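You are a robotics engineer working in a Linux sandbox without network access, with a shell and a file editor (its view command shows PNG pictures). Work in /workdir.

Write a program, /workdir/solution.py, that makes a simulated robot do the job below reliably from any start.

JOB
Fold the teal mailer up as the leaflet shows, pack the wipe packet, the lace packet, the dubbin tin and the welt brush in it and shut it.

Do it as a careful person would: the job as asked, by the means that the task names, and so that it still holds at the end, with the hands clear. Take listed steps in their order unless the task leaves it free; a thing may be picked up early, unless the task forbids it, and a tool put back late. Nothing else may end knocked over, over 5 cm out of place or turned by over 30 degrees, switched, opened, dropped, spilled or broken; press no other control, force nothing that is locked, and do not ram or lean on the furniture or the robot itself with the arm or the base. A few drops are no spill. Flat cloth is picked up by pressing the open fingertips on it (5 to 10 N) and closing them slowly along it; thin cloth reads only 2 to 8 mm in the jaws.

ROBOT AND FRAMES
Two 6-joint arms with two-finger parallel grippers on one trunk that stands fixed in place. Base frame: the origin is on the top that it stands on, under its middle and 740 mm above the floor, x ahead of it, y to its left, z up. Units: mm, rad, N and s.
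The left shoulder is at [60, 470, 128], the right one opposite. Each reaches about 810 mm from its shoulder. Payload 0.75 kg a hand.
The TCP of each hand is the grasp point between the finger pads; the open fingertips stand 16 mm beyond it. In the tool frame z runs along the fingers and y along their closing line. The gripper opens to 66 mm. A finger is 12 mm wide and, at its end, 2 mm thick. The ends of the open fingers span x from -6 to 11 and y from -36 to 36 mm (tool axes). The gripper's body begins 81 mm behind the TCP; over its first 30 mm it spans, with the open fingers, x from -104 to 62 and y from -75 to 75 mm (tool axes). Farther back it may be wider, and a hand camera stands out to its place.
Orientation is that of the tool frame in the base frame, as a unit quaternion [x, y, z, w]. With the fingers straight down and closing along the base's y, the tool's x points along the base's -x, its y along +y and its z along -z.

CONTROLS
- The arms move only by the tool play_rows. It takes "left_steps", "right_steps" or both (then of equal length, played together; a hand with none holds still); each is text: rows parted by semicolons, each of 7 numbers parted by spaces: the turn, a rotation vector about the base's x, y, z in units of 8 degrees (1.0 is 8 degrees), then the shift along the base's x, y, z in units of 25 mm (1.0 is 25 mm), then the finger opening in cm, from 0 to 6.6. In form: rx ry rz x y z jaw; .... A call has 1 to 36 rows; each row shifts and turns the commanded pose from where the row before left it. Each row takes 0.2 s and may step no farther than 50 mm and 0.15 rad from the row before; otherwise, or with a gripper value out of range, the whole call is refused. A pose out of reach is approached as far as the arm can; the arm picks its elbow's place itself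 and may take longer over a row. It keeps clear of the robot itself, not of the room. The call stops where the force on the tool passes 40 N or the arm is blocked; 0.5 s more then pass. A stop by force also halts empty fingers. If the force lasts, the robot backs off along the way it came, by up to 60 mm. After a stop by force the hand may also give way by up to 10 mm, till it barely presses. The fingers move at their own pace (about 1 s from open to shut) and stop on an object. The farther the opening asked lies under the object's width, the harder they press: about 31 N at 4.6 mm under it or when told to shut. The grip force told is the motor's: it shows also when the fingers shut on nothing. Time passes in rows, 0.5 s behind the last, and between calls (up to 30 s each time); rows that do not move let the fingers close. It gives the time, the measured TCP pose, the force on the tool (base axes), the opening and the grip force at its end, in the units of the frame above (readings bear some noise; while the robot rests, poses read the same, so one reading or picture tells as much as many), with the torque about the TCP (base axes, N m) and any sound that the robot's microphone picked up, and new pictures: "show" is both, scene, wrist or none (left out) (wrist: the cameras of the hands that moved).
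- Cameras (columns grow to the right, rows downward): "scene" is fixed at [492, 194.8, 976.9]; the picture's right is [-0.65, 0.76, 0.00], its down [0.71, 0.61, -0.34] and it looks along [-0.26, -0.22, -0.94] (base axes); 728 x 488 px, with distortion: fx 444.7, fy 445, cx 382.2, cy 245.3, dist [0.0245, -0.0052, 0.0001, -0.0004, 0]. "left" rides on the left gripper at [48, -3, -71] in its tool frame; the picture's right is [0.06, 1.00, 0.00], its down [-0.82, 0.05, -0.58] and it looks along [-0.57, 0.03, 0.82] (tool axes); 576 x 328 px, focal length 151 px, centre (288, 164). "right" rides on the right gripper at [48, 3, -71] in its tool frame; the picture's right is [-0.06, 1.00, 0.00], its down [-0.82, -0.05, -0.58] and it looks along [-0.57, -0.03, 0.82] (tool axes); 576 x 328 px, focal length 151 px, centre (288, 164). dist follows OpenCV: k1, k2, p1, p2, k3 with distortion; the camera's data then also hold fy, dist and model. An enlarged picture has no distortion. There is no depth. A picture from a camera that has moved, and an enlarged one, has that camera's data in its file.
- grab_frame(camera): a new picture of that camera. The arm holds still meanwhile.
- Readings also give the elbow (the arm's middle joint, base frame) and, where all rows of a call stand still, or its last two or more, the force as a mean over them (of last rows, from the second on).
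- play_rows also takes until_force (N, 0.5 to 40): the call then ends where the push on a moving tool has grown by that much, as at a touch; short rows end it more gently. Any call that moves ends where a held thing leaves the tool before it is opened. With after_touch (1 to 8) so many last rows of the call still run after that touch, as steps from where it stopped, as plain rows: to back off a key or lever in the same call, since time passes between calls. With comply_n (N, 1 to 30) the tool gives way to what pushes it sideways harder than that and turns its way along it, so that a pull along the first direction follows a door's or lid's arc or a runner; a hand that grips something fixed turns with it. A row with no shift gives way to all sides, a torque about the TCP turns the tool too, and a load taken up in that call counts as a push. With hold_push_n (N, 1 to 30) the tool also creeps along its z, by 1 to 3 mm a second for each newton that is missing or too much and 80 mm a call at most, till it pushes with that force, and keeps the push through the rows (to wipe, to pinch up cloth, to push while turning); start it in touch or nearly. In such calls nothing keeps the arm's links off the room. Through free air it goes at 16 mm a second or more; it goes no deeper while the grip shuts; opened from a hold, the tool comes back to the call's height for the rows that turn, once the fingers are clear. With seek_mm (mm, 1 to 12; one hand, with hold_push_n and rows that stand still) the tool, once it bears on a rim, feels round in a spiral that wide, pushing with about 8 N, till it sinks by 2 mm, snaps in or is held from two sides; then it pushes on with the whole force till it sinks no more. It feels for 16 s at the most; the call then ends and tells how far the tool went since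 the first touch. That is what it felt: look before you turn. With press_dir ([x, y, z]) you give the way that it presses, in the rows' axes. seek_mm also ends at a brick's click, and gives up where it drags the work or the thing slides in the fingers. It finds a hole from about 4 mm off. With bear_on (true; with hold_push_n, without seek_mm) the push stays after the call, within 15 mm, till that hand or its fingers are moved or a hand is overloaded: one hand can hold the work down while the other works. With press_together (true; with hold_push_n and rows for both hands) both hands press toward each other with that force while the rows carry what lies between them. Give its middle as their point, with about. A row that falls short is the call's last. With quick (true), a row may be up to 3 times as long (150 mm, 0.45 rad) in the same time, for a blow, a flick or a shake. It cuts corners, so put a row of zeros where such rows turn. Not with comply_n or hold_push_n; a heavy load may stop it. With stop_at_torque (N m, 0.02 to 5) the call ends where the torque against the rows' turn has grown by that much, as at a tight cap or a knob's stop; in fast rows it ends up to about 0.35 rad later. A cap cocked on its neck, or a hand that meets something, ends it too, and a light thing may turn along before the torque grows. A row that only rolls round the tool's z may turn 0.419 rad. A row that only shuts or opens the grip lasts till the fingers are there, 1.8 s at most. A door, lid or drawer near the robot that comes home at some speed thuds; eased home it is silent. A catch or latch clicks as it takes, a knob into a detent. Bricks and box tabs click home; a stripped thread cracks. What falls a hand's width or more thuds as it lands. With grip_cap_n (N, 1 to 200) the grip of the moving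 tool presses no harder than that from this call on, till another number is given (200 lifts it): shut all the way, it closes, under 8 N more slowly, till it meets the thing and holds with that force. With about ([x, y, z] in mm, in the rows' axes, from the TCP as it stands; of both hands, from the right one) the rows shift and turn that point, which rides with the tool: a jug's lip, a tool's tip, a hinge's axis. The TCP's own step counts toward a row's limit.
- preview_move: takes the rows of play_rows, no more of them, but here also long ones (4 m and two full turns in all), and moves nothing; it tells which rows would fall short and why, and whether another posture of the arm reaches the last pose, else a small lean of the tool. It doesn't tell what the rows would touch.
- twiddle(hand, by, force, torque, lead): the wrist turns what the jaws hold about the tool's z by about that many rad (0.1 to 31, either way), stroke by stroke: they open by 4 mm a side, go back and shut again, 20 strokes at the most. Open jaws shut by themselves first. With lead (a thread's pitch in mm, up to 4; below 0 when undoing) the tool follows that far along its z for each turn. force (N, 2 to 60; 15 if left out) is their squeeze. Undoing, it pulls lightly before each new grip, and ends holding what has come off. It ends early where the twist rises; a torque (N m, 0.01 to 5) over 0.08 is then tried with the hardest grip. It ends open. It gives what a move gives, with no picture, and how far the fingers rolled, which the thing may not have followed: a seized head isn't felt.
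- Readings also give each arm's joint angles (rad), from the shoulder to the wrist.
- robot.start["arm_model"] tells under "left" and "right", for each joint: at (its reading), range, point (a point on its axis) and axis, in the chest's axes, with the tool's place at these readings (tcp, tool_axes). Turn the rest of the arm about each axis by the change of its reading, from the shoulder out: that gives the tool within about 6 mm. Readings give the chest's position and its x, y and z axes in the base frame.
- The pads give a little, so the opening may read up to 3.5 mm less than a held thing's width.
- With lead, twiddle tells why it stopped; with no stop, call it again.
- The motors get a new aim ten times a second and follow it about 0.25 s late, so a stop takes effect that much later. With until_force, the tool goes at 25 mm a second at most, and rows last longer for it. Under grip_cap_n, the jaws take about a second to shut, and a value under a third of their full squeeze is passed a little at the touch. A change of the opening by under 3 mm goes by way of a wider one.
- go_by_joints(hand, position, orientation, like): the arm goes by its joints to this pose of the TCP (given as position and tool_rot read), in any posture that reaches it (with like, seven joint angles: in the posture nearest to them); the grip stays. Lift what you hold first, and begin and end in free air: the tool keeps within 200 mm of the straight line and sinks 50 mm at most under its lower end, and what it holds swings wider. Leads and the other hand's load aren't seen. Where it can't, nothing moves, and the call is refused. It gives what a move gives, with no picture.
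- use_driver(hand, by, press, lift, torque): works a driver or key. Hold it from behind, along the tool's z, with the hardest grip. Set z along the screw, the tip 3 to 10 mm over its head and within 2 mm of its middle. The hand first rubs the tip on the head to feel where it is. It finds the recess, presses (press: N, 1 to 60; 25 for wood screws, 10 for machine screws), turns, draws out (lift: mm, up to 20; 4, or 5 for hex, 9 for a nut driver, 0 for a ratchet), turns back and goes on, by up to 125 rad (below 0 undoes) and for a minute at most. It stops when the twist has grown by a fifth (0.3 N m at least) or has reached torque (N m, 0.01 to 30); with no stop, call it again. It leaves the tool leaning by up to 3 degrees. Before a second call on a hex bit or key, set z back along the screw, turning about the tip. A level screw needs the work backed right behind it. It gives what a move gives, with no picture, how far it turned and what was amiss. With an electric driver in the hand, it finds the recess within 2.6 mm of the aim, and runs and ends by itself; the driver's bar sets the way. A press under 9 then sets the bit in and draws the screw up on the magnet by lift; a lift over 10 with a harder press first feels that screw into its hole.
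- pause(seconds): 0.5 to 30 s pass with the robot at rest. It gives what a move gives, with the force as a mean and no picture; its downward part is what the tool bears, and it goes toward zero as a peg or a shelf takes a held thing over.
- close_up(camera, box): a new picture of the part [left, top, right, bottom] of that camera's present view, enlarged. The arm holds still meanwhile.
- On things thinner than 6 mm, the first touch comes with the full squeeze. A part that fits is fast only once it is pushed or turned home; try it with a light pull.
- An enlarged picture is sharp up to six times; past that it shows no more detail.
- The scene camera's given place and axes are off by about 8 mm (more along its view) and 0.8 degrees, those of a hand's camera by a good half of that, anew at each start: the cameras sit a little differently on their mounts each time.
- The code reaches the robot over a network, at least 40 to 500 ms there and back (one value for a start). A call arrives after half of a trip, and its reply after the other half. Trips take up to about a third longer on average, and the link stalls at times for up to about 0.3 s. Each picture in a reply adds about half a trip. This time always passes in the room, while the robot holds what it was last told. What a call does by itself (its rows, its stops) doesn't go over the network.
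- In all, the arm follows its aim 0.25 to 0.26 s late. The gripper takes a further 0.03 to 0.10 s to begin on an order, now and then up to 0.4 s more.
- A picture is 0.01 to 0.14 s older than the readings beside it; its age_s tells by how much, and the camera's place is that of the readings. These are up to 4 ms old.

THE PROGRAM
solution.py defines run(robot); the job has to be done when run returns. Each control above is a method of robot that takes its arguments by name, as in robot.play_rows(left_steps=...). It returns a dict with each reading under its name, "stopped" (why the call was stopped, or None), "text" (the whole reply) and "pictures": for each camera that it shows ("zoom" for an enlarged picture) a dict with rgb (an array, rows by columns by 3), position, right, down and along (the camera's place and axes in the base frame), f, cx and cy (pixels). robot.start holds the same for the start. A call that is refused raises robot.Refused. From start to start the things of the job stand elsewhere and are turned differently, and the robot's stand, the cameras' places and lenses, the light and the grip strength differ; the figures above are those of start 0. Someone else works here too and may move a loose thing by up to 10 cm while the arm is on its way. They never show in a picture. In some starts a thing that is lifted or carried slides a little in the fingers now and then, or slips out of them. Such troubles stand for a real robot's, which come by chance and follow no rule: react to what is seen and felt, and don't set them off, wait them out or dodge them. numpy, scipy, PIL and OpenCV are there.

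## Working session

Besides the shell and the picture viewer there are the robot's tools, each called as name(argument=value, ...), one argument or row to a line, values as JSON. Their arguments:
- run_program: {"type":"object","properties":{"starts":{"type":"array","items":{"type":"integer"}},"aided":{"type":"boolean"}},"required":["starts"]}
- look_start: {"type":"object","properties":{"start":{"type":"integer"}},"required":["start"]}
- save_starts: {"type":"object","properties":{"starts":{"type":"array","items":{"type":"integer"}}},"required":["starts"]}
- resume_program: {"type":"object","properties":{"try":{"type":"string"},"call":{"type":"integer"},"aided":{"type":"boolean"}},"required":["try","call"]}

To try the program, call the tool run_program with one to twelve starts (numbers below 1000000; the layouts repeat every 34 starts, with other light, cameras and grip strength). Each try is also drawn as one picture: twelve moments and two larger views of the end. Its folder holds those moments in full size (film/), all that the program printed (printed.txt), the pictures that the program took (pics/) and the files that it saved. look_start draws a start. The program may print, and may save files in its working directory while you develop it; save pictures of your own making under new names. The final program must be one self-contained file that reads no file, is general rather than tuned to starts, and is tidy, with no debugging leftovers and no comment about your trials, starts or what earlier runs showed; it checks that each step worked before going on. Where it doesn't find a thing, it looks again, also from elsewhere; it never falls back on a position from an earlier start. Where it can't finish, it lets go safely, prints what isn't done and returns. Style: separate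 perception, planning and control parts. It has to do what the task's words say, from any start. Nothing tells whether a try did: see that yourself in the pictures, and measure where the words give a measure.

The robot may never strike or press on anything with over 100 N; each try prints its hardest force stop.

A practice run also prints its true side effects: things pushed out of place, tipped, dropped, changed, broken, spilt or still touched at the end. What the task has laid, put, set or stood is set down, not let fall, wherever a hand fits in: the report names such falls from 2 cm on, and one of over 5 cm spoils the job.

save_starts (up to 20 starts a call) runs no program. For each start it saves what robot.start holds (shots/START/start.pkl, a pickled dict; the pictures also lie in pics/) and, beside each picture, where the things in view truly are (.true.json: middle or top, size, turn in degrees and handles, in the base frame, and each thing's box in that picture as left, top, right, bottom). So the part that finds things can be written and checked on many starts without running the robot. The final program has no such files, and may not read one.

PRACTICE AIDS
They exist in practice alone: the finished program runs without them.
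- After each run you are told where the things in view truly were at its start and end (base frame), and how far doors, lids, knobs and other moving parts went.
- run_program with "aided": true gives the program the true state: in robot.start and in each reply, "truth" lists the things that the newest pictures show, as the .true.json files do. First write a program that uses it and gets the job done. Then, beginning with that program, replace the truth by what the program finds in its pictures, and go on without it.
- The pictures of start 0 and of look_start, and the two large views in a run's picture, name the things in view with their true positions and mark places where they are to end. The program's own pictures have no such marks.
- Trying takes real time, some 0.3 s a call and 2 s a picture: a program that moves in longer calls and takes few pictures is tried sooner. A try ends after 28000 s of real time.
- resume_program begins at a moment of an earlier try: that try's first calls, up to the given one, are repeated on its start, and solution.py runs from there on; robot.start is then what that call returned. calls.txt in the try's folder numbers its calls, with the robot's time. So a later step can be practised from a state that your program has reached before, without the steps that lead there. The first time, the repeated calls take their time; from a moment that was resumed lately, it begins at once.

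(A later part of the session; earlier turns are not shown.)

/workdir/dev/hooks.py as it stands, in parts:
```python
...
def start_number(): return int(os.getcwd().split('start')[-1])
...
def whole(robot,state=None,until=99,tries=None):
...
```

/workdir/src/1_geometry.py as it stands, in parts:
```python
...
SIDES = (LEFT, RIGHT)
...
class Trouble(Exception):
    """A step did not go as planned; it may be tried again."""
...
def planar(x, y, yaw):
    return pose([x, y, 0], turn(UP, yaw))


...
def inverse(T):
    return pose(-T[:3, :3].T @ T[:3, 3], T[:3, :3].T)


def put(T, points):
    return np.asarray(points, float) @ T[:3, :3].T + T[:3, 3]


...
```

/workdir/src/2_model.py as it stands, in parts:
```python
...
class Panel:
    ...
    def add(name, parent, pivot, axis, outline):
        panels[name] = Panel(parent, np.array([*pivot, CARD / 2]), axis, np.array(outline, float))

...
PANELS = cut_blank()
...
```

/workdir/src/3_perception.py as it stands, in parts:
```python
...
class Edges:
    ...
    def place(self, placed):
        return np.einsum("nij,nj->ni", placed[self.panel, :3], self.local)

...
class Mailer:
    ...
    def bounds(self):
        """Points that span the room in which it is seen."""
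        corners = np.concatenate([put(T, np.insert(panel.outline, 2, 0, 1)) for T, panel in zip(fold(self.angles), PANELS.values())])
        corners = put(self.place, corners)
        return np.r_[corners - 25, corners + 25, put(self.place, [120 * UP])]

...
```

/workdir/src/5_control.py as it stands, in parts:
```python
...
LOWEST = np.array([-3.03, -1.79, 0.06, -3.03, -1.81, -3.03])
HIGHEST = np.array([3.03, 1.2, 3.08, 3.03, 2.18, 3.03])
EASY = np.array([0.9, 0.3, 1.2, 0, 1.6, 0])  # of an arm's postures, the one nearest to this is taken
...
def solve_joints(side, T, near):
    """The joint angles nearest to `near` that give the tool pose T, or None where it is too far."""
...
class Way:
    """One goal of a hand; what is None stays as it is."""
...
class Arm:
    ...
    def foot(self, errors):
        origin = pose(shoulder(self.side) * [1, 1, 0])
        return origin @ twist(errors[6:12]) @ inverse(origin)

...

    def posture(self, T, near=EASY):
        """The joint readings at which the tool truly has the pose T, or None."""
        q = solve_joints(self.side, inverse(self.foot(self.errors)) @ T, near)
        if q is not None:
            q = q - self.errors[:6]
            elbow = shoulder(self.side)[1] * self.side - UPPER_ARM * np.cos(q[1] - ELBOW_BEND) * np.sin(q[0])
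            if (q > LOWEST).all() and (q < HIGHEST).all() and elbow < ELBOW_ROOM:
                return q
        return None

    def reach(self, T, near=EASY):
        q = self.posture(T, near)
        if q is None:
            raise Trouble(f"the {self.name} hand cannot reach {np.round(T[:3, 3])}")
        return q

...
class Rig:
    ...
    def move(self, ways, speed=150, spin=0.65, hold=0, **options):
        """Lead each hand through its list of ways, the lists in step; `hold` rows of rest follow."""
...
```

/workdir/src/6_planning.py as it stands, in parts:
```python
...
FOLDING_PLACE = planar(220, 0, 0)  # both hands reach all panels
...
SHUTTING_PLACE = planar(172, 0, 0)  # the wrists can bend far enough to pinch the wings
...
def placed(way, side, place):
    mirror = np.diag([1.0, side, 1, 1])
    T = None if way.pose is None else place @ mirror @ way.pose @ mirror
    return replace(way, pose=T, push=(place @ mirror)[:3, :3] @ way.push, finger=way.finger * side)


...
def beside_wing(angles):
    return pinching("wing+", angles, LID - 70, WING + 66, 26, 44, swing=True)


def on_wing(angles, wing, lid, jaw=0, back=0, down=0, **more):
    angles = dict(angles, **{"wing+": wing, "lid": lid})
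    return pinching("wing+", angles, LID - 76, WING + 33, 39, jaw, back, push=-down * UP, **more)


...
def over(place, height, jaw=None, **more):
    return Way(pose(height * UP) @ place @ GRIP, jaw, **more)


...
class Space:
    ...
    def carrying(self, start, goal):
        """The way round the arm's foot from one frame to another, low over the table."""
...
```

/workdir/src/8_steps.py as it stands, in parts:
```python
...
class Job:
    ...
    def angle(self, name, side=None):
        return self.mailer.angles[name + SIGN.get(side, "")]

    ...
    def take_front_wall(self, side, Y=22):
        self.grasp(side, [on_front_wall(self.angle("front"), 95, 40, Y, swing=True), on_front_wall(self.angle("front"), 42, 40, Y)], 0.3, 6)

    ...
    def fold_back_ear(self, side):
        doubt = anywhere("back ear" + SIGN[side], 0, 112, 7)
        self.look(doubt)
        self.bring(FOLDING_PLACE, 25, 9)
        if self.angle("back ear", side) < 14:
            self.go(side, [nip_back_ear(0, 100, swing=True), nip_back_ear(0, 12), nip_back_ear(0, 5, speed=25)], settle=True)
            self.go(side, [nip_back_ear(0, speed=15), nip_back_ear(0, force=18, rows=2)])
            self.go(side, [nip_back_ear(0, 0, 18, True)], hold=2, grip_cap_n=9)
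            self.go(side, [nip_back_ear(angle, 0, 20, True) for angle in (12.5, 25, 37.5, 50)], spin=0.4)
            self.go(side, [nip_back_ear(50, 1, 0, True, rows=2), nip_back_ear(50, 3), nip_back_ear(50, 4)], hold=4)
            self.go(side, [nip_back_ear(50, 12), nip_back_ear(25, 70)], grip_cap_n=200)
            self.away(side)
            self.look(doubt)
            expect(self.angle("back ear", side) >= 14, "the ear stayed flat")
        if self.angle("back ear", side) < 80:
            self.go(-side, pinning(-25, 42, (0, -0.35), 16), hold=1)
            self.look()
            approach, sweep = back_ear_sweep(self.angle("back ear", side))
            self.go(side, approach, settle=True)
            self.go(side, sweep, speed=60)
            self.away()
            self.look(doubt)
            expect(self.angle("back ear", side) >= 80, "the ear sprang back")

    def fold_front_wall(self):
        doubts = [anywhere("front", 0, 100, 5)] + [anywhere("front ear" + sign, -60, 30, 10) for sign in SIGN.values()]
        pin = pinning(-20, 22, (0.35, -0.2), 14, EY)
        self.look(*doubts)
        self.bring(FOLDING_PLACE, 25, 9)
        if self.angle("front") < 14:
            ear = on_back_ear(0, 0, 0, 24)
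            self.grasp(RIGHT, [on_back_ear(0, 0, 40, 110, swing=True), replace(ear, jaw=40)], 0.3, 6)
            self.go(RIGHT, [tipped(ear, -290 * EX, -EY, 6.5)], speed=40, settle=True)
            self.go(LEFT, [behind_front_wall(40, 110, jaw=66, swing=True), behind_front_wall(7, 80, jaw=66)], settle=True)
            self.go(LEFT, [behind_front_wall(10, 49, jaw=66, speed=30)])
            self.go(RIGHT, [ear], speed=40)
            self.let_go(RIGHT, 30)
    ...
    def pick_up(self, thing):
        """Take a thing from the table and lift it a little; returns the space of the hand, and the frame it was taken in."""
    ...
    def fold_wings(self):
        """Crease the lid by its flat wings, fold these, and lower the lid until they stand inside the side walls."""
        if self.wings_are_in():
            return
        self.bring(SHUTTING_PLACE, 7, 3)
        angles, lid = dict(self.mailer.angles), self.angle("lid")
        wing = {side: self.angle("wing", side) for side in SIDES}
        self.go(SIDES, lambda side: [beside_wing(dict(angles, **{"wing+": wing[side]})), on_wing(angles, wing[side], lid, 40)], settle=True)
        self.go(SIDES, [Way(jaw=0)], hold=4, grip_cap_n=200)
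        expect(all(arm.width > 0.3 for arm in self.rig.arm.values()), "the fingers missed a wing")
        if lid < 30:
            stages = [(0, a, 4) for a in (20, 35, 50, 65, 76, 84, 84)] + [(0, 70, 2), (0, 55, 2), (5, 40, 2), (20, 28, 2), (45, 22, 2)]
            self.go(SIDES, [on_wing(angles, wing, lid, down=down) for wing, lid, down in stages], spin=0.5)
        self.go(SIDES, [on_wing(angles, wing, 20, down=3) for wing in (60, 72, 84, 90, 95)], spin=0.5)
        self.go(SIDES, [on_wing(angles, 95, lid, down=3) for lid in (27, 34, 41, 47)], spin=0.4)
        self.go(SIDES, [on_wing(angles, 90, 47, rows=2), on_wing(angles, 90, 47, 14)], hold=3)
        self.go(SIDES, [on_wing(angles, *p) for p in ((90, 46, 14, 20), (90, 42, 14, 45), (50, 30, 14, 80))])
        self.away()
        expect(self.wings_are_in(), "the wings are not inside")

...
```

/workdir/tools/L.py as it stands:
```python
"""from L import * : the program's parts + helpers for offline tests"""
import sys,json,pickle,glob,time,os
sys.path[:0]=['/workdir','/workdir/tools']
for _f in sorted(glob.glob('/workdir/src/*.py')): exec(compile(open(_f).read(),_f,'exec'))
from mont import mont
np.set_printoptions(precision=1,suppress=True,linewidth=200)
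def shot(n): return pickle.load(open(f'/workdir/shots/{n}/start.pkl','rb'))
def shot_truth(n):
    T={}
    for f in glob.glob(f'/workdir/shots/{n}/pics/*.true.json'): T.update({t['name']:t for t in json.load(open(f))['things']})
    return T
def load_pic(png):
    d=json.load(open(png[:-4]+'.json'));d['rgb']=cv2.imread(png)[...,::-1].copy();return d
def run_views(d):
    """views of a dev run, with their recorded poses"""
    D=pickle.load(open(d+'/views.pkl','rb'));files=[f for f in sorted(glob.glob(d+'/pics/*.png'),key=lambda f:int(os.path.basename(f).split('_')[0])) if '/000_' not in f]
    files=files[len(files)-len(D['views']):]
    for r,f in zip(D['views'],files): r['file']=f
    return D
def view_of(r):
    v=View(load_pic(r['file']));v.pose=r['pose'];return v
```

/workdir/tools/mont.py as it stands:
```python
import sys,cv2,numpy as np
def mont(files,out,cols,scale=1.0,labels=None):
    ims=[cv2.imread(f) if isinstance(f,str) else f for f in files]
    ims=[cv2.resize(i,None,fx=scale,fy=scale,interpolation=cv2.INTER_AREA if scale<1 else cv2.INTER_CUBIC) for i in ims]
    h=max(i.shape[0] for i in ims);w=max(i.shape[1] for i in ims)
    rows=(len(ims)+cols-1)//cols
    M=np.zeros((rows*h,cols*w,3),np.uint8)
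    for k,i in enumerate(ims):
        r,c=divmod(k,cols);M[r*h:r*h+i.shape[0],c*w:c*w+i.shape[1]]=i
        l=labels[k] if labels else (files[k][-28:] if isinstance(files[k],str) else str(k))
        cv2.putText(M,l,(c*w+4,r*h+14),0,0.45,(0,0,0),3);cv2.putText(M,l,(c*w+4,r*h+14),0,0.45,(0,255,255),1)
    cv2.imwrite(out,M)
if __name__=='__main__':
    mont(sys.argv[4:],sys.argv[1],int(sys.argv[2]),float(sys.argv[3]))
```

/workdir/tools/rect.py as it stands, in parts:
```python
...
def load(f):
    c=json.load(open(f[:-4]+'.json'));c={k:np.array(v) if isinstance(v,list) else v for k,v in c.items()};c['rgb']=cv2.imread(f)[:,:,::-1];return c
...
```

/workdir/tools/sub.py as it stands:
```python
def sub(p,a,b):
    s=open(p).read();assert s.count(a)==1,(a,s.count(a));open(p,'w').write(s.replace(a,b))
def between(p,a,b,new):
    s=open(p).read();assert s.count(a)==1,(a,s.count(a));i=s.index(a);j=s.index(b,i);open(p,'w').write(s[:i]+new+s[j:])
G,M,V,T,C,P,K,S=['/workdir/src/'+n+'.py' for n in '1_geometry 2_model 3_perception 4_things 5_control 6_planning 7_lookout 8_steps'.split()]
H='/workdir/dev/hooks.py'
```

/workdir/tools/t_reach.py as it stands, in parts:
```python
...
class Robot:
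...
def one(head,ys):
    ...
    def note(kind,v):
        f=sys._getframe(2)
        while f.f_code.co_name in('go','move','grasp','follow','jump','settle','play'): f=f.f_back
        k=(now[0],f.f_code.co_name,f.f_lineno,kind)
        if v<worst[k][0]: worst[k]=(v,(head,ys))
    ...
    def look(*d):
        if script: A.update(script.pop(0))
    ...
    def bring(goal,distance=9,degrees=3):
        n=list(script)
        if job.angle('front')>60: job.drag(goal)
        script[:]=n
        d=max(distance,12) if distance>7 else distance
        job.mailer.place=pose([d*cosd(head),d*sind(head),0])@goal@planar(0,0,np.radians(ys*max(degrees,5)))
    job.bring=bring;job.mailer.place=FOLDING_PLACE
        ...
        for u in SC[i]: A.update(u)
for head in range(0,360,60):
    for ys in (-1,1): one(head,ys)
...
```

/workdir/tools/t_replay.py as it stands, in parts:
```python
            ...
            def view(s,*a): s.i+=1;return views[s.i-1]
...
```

```bash
cd /workdir && for d in runs/075_* runs/071_*; do awk '/^STEP/{s=$2;f=1} /^ LOOK/{if(f&&s>=3&&s<=11||f&&s>=16){printf "%s:%s,%s,%s ",s,$3,$4,$5};f=0} END{print ""}' $d/log.txt | tr -d '()'; done
```

```text
3:222,-1,1 4:221,-6,1 5:219,-1,1 6:212,-10,2 7:220,-13,3 8:222,-11,3 9:223,-14,5 10:342,5,1 11:227,-1,0 16:174,1,0 17:174,0,-0 18:173,-1,-0 
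3:219,0,-2 4:218,-3,-2 5:216,3,-2 6:212,-2,-1 7:213,-3,-1 8:214,-2,-1 9:216,-6,2 10:342,1,4 11:231,2,0 16:174,2,1 17:175,7,1 18:174,2,1 
3:213,-3,1 4:212,-7,1 5:211,-0,1 6:201,-5,3 7:200,-8,4 8:200,-5,3 9:229,-6,3 10:339,-1,2 11:233,-2,-0 16:171,-1,-0 17:170,-2,-1 18:165,-2,-1 
3:223,0,-1 4:223,-2,-2 5:223,3,-1 6:220,-3,-1 7:224,-5,-2 8:225,-2,-2 9:224,-4,-0 10:342,2,3 11:231,3,-0 16:170,2,0 17:168,6,-0 18:168,4,1 
3:224,5,-2 4:223,2,-2 5:221,8,-2 6:213,2,-0 7:215,0,-0 8:215,2,-1 9:216,-2,2 10:342,1,2 11:230,-0,0 16:175,-1,1 17:177,1,1 18:176,-0,1 
3:220,-6,-0 4:220,-13,-0 5:218,-7,-0 6:209,-10,2 7:209,-14,3 8:209,-10,1 9:209,-13,4 10:340,-0,4 11:228,-2,-0 16:170,-0,-0 17:168,1,-1 18:162,-1,-2 
3:225,-3,1 4:223,-10,1 5:221,-3,1 6:212,-7,4 7:216,-9,5 8:217,-7,5 9:216,-13,8 10:338,-2,3 11:227,1,1 16:172,0,-0 17:173,0,-0 18:171,-0,-0 
3:224,-1,2 4:223,-5,2 5:221,2,2 6:215,-5,3 7:215,-7,3 8:215,-5,2 9:215,-7,5 10:340,0,3 11:229,-0,0 16:172,-1,-0 17:172,-2,-0 18:170,-3,-0 
3:224,0,-1 4:222,-5,-1 5:221,-2,-1 6:212,-5,2 7:213,-8,1 8:215,-4,0 9:215,-10,3 10:344,-1,4 11:229,-2,1 16:174,-1,-0 17:172,-3,-1 18:171,-3,-1 
3:224,-2,2 4:224,-5,2 5:222,1,2 6:213,-1,4 7:212,-4,5 8:215,-6,4 9:215,-8,6 10:343,2,5 11:229,1,-0 16:172,-1,0 17:155,13,-10 18:172,-0,0 
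3:218,-2,3 4:216,-7,3 5:214,-1,3 6:205,-10,5 7:207,-13,6 8:215,-12,4 9:213,-18,8 10:343,-1,5 11:225,2,-1 16:173,1,0 17:173,3,0 18:174,3,0 
3:218,1,-3 4:217,-5,-3 5:216,-1,-3 6:207,-5,-1 7:209,-5,-1 8:213,-3,-1 9:213,-6,1 10:340,4,4 11:230,-3,-0 16:171,-1,0 17:171,-3,-0 18:169,-3,-1 
3:223,-7,-1 4:221,-12,-1 5:220,-8,-1 6:210,-14,1 7:212,-16,1 8:215,-15,-0 9:215,-19,2 10:341,-4,6 11:229,0,1 16:171,-0,0 17:171,1,-0 18:169,-1,-0 
3:221,-1,0 4:220,-5,0 5:219,-1,0 6:210,-10,2 7:211,-12,2 8:218,-12,1 9:221,-18,4 10:346,3,3 11:229,-1,1 16:170,-1,1 17:170,0,-0 18:169,-1,-1 
3:221,0,-1 4:220,-5,-1 5:217,3,-1 6:213,-2,1 7:215,-3,1 8:222,-1,-1 9:222,-6,3 10:342,-3,2 11:228,-2,0 16:172,-1,-0 17:171,0,-0 18:171,-1,-0 
3:217,0,0 4:215,-6,0 5:214,0,0 6:205,-7,3 7:205,-8,4 8:206,-6,4 9:206,-10,5 10:338,2,6 11:232,-0,1 16:172,-1,-0 17:172,1,-0 18:164,-4,1 
3:215,1,-1 4:214,-1,-1 5:212,2,-1 6:203,-4,3 7:206,-5,4 8:205,-2,2 9:234,-8,5 10:342,-3,6 11:233,4,1 16:174,1,1 17:174,3,0 18:172,4,0 
3:221,1,-0 4:219,-4,-0 5:215,1,-0 6:209,-6,2 7:207,-8,3 8:209,-6,3 9:212,-7,5 10:337,-5,4 11:228,-1,0 16:173,-1,0 17:173,0,0 18:169,0,0 
3:220,0,1 4:219,-4,1 5:217,2,1 6:209,-3,2 7:210,-5,3 8:212,-4,2 9:214,-6,5 10:342,1,4 11:230,0,-0 16:173,1,0 17:171,1,-1 18:168,2,0 
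3:223,-1,0 4:221,-8,0 5:220,-2,0 6:214,-8,1 7:216,-11,2 8:217,-9,1 9:217,-13,4 10:344,0,2 11:235,-2,1 16:173,-4,-0 17:172,-5,-1 18:169,-8,-2 
3:222,2,-1 4:222,-1,-1 5:221,3,-1 6:213,4,2 7:214,1,4 8:217,5,3 9:217,4,6 10:346,-3,3 11:228,-1,0 16:175,-2,0 17:173,-0,-0 18:169,-2,-1 
3:227,1,-3 4:226,-3,-3 5:224,2,-3 6:213,1,1 7:211,1,1 8:213,4,1 9:215,1,2 10:345,2,-1 11:228,-1,1 16:171,-0,-0 17:170,-2,-1 18:170,-3,-0 
3:223,1,-1 4:221,-4,-1 5:219,3,-1 6:211,-6,0 7:210,-9,2 8:220,-7,1 9:221,-13,4 10:338,-3,4 11:231,1,1 16:173,-1,1 17:173,-1,0 18:171,-3,-1 
3:223,0,2 4:221,-6,2 5:220,0,2 6:211,-8,4 7:212,-11,5 8:213,-8,4 9:212,-9,8 10:343,-3,4 11:231,1,-0 16:173,2,-0 17:172,2,-1 18:169,2,-0 
```

```bash
cd /workdir/tools && cat > a.py <<'E'
from L import *
np.set_printoptions(precision=3,suppress=True,linewidth=200)
E=[];M=[]
for f in sorted(glob.glob('/workdir/runs/07[015]_*/state17.pkl')):
    S=pickle.load(open(f,'rb'))
    for k in SIDES: E.append(S['arms'][k]['errors'][:6])
E=np.array(E);print(len(E),E.mean(0),E.std(0),E.min(0),E.max(0))
A=dict.fromkeys(PANELS,0.)|dict(back=84,lid=0,tuck=56)
def trace(ways,place,side=1):
    out=[];q=None
    for w in ways:
        w=placed(w,side,place)
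        if w.pose is None: continue
        q=solve_joints(side,w.pose,EASY if w.swing or q is None else q);out.append(q)
    return np.array(out)
W=[beside_wing(A),on_wing(A,0,0,40)]+[on_wing(A,w,l) for w,l in ((0,20),(0,50),(0,84),(0,55),(5,40),(20,28),(45,22),(60,20),(95,20),(95,47),(90,47))]+[on_wing(A, *p) for p in ((90, 46, 14, 20), (90, 42, 14, 45), (50, 30, 14, 80))]
for x,y,yaw in ((172,0,0),(179,0,0),(179,0,-3),(177,-5,-3),(168,0,0),(165,0,0)):
    print(x,y,yaw,2.18-trace(W,planar(x,y,np.radians(yaw)))[:,4])
E
python3 a.py
```

```text
64 [ 0.     0.003  0.     0.001  0.002 -0.006] [0.005 0.004 0.005 0.037 0.024 0.033] [-0.008 -0.004 -0.012 -0.074 -0.053 -0.086] [0.011 0.016 0.012 0.086 0.057 0.062]
172 0 0 [1.42  1.72  1.482 1.017 0.62  0.951 1.099 1.086 0.864 0.719 0.352 0.096 0.14  0.102 0.074 0.501]
179 0 0 [1.423 1.721 1.467 1.004 0.61  0.938 1.085 1.072 0.85  0.706 0.337 0.08  0.125 0.086 0.057 0.489]
179 0 -3 [ 1.423  1.71   1.404  0.95   0.57   0.887  1.029  1.016  0.8    0.657  0.291  0.028  0.073  0.032 -0.001  0.44 ]
177 -5 -3 [1.427 1.715 1.415 0.96  0.577 0.897 1.04  1.026 0.807 0.662 0.291 0.029 0.075 0.034 0.001 0.447]
168 0 0 [1.418 1.718 1.491 1.024 0.625 0.958 1.107 1.094 0.871 0.726 0.36  0.105 0.148 0.111 0.084 0.508]
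165 0 0 [1.417 1.717 1.498 1.03  0.629 0.964 1.113 1.1   0.877 0.732 0.366 0.111 0.155 0.117 0.091 0.514]
```

```bash
cd /workdir/tools && cat > e1.py <<'E'
from sub import *
sub(C,'''    def posture(self, T, near=EASY):
        """The joint readings at which the tool truly has the pose T, or None."""
        q = solve_joints(self.side, inverse(self.foot(self.errors)) @ T, near)
        if q is not None:
            q = q - self.errors[:6]
''','''    def posture(self, T, near=EASY, give=0.0):
        """The joint readings at which the tool truly has the pose T, or None; its roll may fall short by `give`."""
        q = solve_joints(self.side, inverse(self.foot(self.errors)) @ T, near)
        if q is not None:
            q = q - self.errors[:6]
            q[5] = np.clip(np.clip(q[5], LOWEST[5] + 0.02, HIGHEST[5] - 0.02), q[5] - give, q[5] + give)
''')
sub(C,'''        q = self.posture(T, near)
        if q is None:''','''        q = self.posture(T, near, 0.15)
        if q is None:''')
sub(S,'''        self.look(doubt)
        self.bring(FOLDING_PLACE, 25, 9)
        if self.angle("back ear", side) < 14:''','''        self.look(doubt)
        self.bring(FOLDING_PLACE, 20, 6)
        if self.angle("back ear", side) < 14:''')
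sub(S,'''        self.look(*doubts)
        self.bring(FOLDING_PLACE, 25, 9)''','''        self.look(*doubts)
        self.bring(FOLDING_PLACE, 15, 6)''')
sub(S,'''            self.bring(FOLDING_PLACE, 25, 9)
            self.take_front_wall(-side, 40)''','''            self.bring(FOLDING_PLACE, 25, 7)
            self.take_front_wall(-side, 40)''')
sub(S,'''[on_wing(angles, 95, lid, down=3) for lid in (27, 34, 41, 47)]''','''[on_wing(angles, *p, down=3) for p in ((95, 27), (95, 34), (95, 41), (92, 47))]''')
sub(S,'''((90, 46, 14, 20), (90, 42, 14, 45), (50, 30, 14, 80))''','''((88, 46, 14, 20), (84, 42, 14, 45), (50, 30, 14, 80))''')
E
python3 e1.py && cd /workdir && sed -i 's/for head in range(0,360,60)/for head in range(0,360,90)/; s/ys\*max(degrees,5)/ys*degrees/; s/d=max(distance,12) if distance>7 else distance/d=distance/' tools/t_reach.py && cd tools && time python3 t_reach.py; grep -h "held thing" /workdir/runs/0[67]*/log.txt /workdir/runs/076*/printed.txt | grep -v STOP | cut -c1-100
```

```text
(6, 'fold_front_ear', 224, 'left q5') -0.036 (180, 1)
(7, 'fold_front_ear', 224, 'right q5') -0.036 (180, -1)
(17, 'fold_wings', 458, 'left q4') 0.079 (0, -1)
(17, 'fold_wings', 458, 'right q4') 0.079 (0, 1)
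(17, 'fold_wings', 459, 'left q4') 0.079 (0, -1)
(17, 'fold_wings', 459, 'right q4') 0.079 (0, 1)
(17, 'fold_wings', 465, 'left q4') 0.043 (0, -1)
(17, 'fold_wings', 465, 'right q4') 0.043 (0, 1)
(17, 'fold_wings', 466, 'left q4') 0.052 (0, -1)
(17, 'fold_wings', 466, 'right q4') 0.052 (0, 1)
(17, 'fold_wings', 467, 'left q4') 0.039 (0, -1)
(17, 'fold_wings', 467, 'right q4') 0.039 (0, 1)
(18, 'away', 66, 'left elbow') 0.068 (90, -1)
raise the back wall and roll the left side in: stopped in row 31 (left hand): the held thing left th
pack the lace packet: stopped in row 16 (left hand): the held thing left the tool; the commanded pos
pack the dubbin tin: stopped in row 11 (right hand): the held thing left the tool; the commanded pos
pack the lace packet: stopped in row 14 (left hand): the held thing left the tool; the commanded pos
pack the lace packet: stopped in row 17 (left hand): the held thing left the tool; the commanded pos
make room: stopped in row 8 (right hand): the held thing left the tool; the commanded pose is now th
real	1m50.434s
user	1m49.360s
sys	0m0.238s
```

View /workdir/runs/076_start1037/film.png

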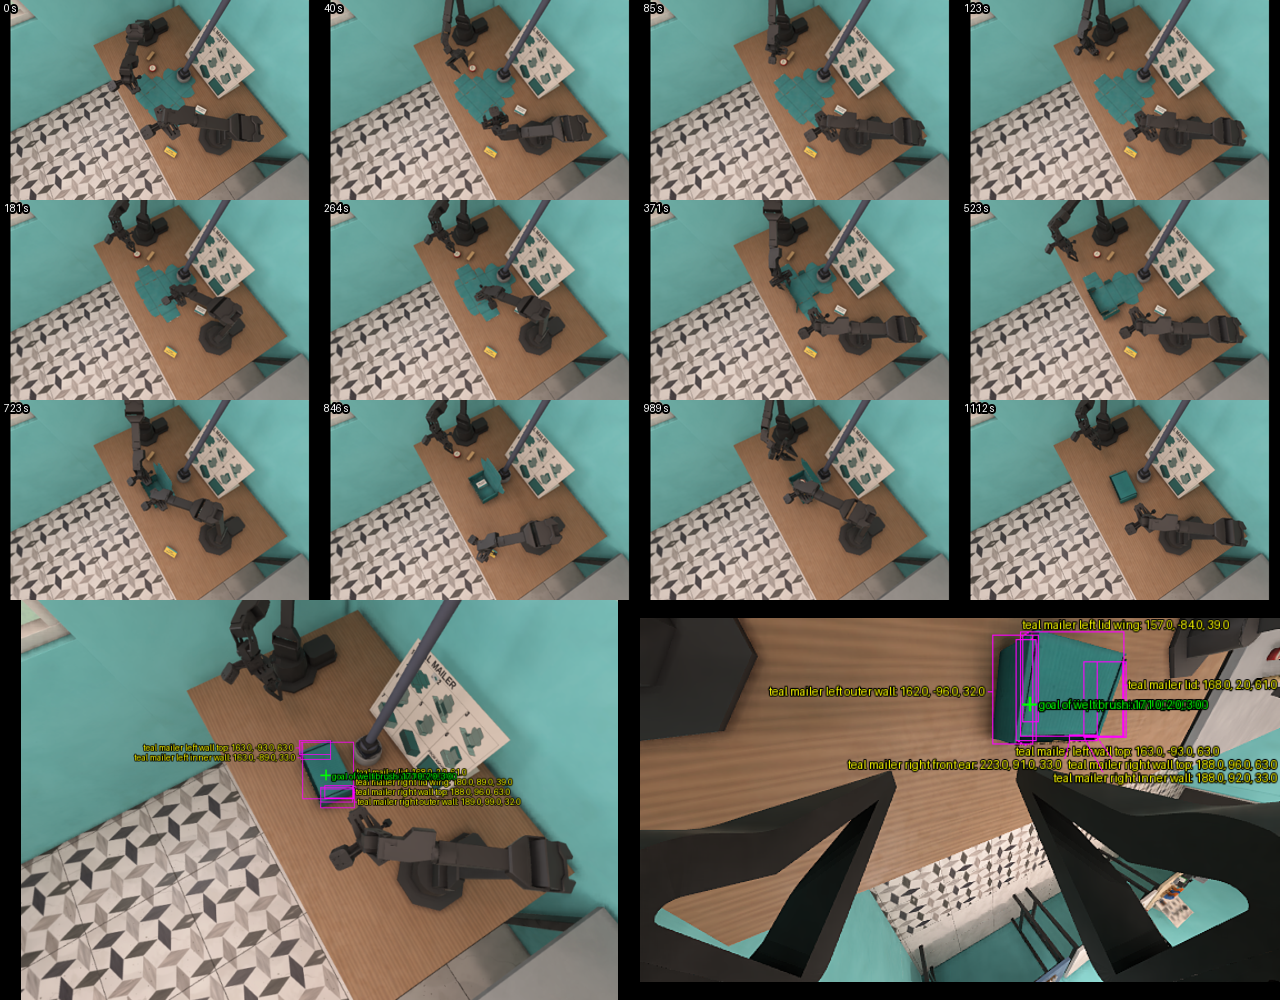

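```bash
cd /workdir && for f in $(grep -lE "^pack.*held thing" runs/0[67]*/log.txt); do echo == $f; grep -B4 -A9 -E "^pack.*held thing" $f | grep -E "SPOT|held|LOOK|DROP" | cut -c1-130; done; cat src/4_things.py
```

```text
== runs/069_start3/log.txt
 LOOK36 #461 (172 -0 -0) err(-0.9 -2.1 -0.1) agree 0.83 cpu1
 SPOT v149 lace packet 0.71 (366 317 0) true (366 320 9) dyaw 0 tilt 0
  STOP stopped in row 16 (left hand): the held thing left the tool; the comma
pack the lace packet: stopped in row 16 (left hand): the held thing left the tool; the commanded pose is now the measured one
 LOOK37 #485 (172 -0 -0) err(-1.0 -2.1 -0.0) agree 0.83 cpu1
 SPOT v153 lace packet 0.00 (478 340 0) true (172 211 9) dyaw -85 tilt 0
== runs/071_start3/log.txt
 LOOK39 #488 (173 1 0) err(-0.3 -1.4 0.2) agree 0.82 cpu1
 SPOT v159 dubbin tin 0.65 (418 -332 0) true (418 -331 9) dyaw 48 tilt 0
  STOP stopped in row 11 (right hand): the held thing left the tool; the comm
pack the dubbin tin: stopped in row 11 (right hand): the held thing left the tool; the commanded pose is now the measured one
 LOOK40 #514 (173 1 0) err(-0.3 -1.4 0.2) agree 0.82 cpu1
 SPOT v163 dubbin tin 0.02 (151 12 3) true (341 -282 9) dyaw 44 tilt 0
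 SPOT v163 dubbin tin 0.02 (173 9 20) true (341 -282 9) dyaw 44 tilt 0
 SPOT v164 dubbin tin 0.02 (152 12 3) true (341 -282 9) dyaw 44 tilt 0
 SPOT v164 dubbin tin 0.02 (153 15 20) true (341 -282 9) dyaw 44 tilt 0
 SPOT v165 dubbin tin 0.49 (342 -280 0) true (341 -282 9) dyaw 44 tilt 0
 SPOT v166 dubbin tin 0.01 (502 343 0) true (341 -282 9) dyaw 44 tilt 0
== runs/071_start6/log.txt
 LOOK38 #476 (172 -0 0) err(3.7 1.7 1.1) agree 0.75 cpu1
 SPOT v150 lace packet 0.75 (228 357 0) true (228 354 9) dyaw 0 tilt 0
  STOP stopped in row 14 (left hand): the held thing left the tool; the comma
pack the lace packet: stopped in row 14 (left hand): the held thing left the tool; the commanded pose is now the measured one
 LOOK39 #499 (172 -0 0) err(3.8 1.6 1.1) agree 0.83 cpu1
 SPOT v154 lace packet 0.00 (165 -39 3) true (185 262 9) dyaw 1 tilt 0
 SPOT v154 lace packet 0.00 (166 -39 20) true (185 262 9) dyaw 3 tilt 0
 SPOT v155 lace packet 0.00 (141 -37 3) true (185 262 9) dyaw -1 tilt 0
 SPOT v155 lace packet 0.00 (153 -32 20) true (185 262 9) dyaw 3 tilt 0
 SPOT v156 lace packet 0.13 (181 262 0) true (185 262 9) dyaw -6 tilt 0
 SPOT v157 lace packet 0.54 (186 264 0) true (185 262 9) dyaw 1 tilt 0
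== runs/075_start222/log.txt
 SPOT v154 lace packet 0.71 (130 316 0) true (131 318 9) dyaw -1 tilt 0
 SPOT v155 lace packet 0.46 (151 278 0) true (153 279 9) dyaw -1 tilt 0
 SPOT v156 lace packet 0.70 (150 276 0) true (153 279 9) dyaw 0 tilt 0
  STOP stopped in row 17 (left hand): the held thing left the tool; the comma
pack the lace packet: stopped in row 17 (left hand): the held thing left the tool; the commanded pose is now the measured one
 LOOK38 #521 (174 1 0) err(-4.3 -3.5 0.1) agree 0.74 cpu1
 SPOT v160 lace packet 0.02 (170 -31 3) true (180 188 9) dyaw 5 tilt 0
 SPOT v160 lace packet 0.02 (173 -40 20) true (180 188 9) dyaw -1 tilt 0
 SPOT v161 lace packet 0.01 (165 -26 3) true (180 188 9) dyaw 21 tilt 0
 SPOT v161 lace packet 0.01 (163 -25 20) true (180 188 9) dyaw 3 tilt 0
 SPOT v162 lace packet 0.65 (177 185 0) true (180 188 9) dyaw 0 tilt 0
 SPOT v163 lace packet 0.72 (179 185 0) true (180 188 9) dyaw 0 tilt 0
# ======================================================================================
# Perception: the things to be packed
# ======================================================================================

# Colours as log(red / green), log(blue / green) and log(green), each less the table's: [(mean, tolerance), ...].
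TABLE = [((0, 0, -0.1), (0.1, 0.1, 0.5))]
WHITE = [((-0.245, 0.205, 0.68), (0.11, 0.11, 0.42))]
CREAM = [((-0.22, 0.16, 0.68), (0.11, 0.11, 0.42))]
YELLOW = [((-0.07, -0.72, 0.46), (0.13, 0.42, 0.38)), ((-0.2, -0.3, 0.48), (0.13, 0.3, 0.36))]  # plain, and in a lamp's glare
RED = [((0.8, 0.08, -0.8), (0.55, 0.25, 0.8))]
LIGHT_WOOD = [((-0.04, -0.07, 0.4), (0.08, 0.08, 0.24))]
TEAL_INK = [((-0.85, 0.24, 0.1), (0.45, 0.2, 0.8)), ((-0.5, 0.24, 0.35), (0.18, 0.15, 0.4))]


@dataclass(eq=False)
class Thing:
    """A thing's make, and the frame under its middle, with X along its length."""

    name: str
    size: tuple
    colour: list
    trim: list = None  # the colour of its stripe or rim
    round: bool = False
    place: np.ndarray = None

    def outline(self, margin=0.0):
        corners = np.array([[1, 1, 0], [-1, 1, 0], [-1, -1, 0], [1, -1, 0]])
        return put(self.place, corners * (np.array(self.size) / 2 + margin))

    def frames(self):
        """The frames in which it looks the same as in its own."""
        return [self.place @ planar(0, 0, yaw) for yaw in np.radians(np.arange(0, 360, 15 if self.round else 180))]

    def zones(self, yaw, step):
        """Its top's plain part, its trim and the ring around it, as masks of `step` mm a cell."""
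        half = np.array(self.size[:2]) / 2
        cells = np.arange(-(np.hypot(*half) // step) - 4, np.hypot(*half) // step + 4.5) * step
        uv = np.stack(np.meshgrid(cells, cells), -1) @ turn(UP, yaw)[:2, :2]
        out = np.linalg.norm(uv, axis=-1) - half[0] if self.round else (np.abs(uv) - half).max(-1)
        top = np.clip(0.5 - out / step, 0, 1)
        trim = top * np.clip(0.5 + (out + 5 if self.round else uv[..., 1] - 0.6 * half[1]) / step, 0, 1) * bool(self.trim)
        return top - trim, trim, np.clip(0.5 - (out - 3 * step - 2) / step, 0, 1) - top


def things_to_pack():
    return [
        Thing("wipe packet", (70, 48, 17), WHITE, TEAL_INK),
        Thing("lace packet", (75, 40, 17), YELLOW, TEAL_INK),
        Thing("dubbin tin", (55, 55, 18), CREAM, RED, round=True),
        Thing("welt brush", (80, 26, 20), LIGHT_WOOD),
    ]


def likeness(colours, colour, shaded=False):
    gaps = np.array([(colours - mean) / tolerance for mean, tolerance in colour]) / [1, 1, 4 if shaded else 1]
    return np.exp(-((gaps**2).sum(-1).min(0) ** 2) / 2).astype(np.float32)


def from_above(view, low, high, height, step):
    """The level plane at a height as the view shows it, in colours less the table's; also the cells' places."""
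    cells = np.stack(np.meshgrid(*(np.arange(a, b, step) for a, b in zip(low, high)), [height]), -1)[:, :, 0]
    pixels, depths = view.project(cells)
    blur = max(0.3 * step * view.f / max(np.median(depths), 100), 0.3)
    colours = log_colours(look_up(cv2.GaussianBlur(view.image, (0, 0), blur), pixels)) - view.table
    colours[~view.shows(pixels, depths)] = 9
    table = likeness(colours, TABLE)
    window = (int(130 / step),) * 2
    colours[..., 2] -= cv2.blur(table * colours[..., 2], window) / (cv2.blur(table, window) + 0.02)
    return colours, cells


def spot(thing, view, low, high, box, ground=0.0):
    """Where between the corners low and high a view shows the thing: how well it does, and the place.

    It is sought on the table around the mailer's floor at `box`, or inside if the height of its ground is given.
    """
    yaws = np.arange(0, 1 if thing.round else 360 if thing.trim else 180, 12.0)
    for step, yaw_step in ((3.0, 3), (1.5, 1), (0.75, 0)):
        colours, cells = from_above(view, np.subtract(low, 70), np.add(high, 70), ground + thing.size[2], step)
        plain, trimmed = (likeness(colours, colour, ground > 0) for colour in (thing.colour, thing.trim or thing.colour))
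        beyond = (np.abs(put(inverse(box), cells)[..., :2]) - [FRONT, OUTER]).max(-1)
        least_bare = np.where(cells[..., 0] < -40, 0.65, 0.2)  # the leaflet, with its white and teal, stands behind the mast
        on_table = (cv2.blur(likeness(colours, TABLE), (int(120 / step),) * 2) > least_bare) & (beyond > 20)
        allowed = (beyond < -10 if ground else on_table) & (cells[..., :2] >= low).all(-1) & (cells[..., :2] <= high).all(-1)
        options = []
        for yaw in yaws:
            body, trim, ring = (zone / max(zone.sum(), 1) for zone in thing.zones(np.radians(yaw), step))
            score = cv2.filter2D(plain, -1, body - ring)
            if thing.trim:
                score *= np.sqrt(np.abs(cv2.filter2D(trimmed, -1, trim)))
            best = np.unravel_index(np.where(allowed, score, -1).argmax(), score.shape)
            options.append((score[best] * allowed[best], *cells[best][:2], yaw))
        score, x, y, yaw = max(options)
        low, high = np.array([x, y]) - 2 * step, np.array([x, y]) + 2 * step
        yaws = [0] if thing.round else yaw + yaw_step * np.arange(-3, 4)
    return score, pose([0, 0, ground]) @ planar(x, y, np.radians(yaw))
```

```bash
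cd /workdir && cat > dev/e.py <<'E'
DROPS={300:(135,60,100,30),301:(110,125,70,95),302:(60,100,130,115),303:(95,40,115,135),304:(80,115,40,70),305:(120,85,88,105)}
_pack=Job.pack;dropped=set()
def test_pack(self,thing):
    Ys=DROPS.get(start_number())
    if Ys and thing.name not in dropped:
        Y=Ys[len(dropped)];dropped.add(thing.name)
        self.look();self.bring(SHUTTING_PLACE,12,4)
        space,frame=self.pick_up(thing);side=space.arm.side
        far,near,there=(self.mailer.place@planar(0,y*side,0) for y in (250,160,Y))
        self.rig.move({side:space.carrying(frame,far)+[over(near,80),over(there,80)]})
        self.rig.move({side:[Way(jaw=66)]},hold=4)
        self.rig.move({side:[over(there,110)]})
        self.rig.view(side,put(there,[[-120,-120,0],[120,120,0],[120,-120,0],[-120,120,0]]));self.rig.view(None,self.mailer.bounds())
        t=DEV['truth'][thing.name];note('TESTDROP',thing.name,Y*side,'->',vs(put(inverse(self.mailer.place),t['centre'])),'tilt',t['tilt'],'yaw',t['yaw'],'view',len(DEV['views'])-2)
        raise Trouble('test drop')
    _pack(self,thing)
Job.pack=test_pack
_attempt=attempt
def attempt(job,title,step):
    ok=_attempt(job,title,step)
    if not ok and title.startswith('pack'): note('SKIPPED',title);return True
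    return ok
@dev
def run(robot): whole(robot,tries=4)
E
./mk
```

```text
(no output)
```

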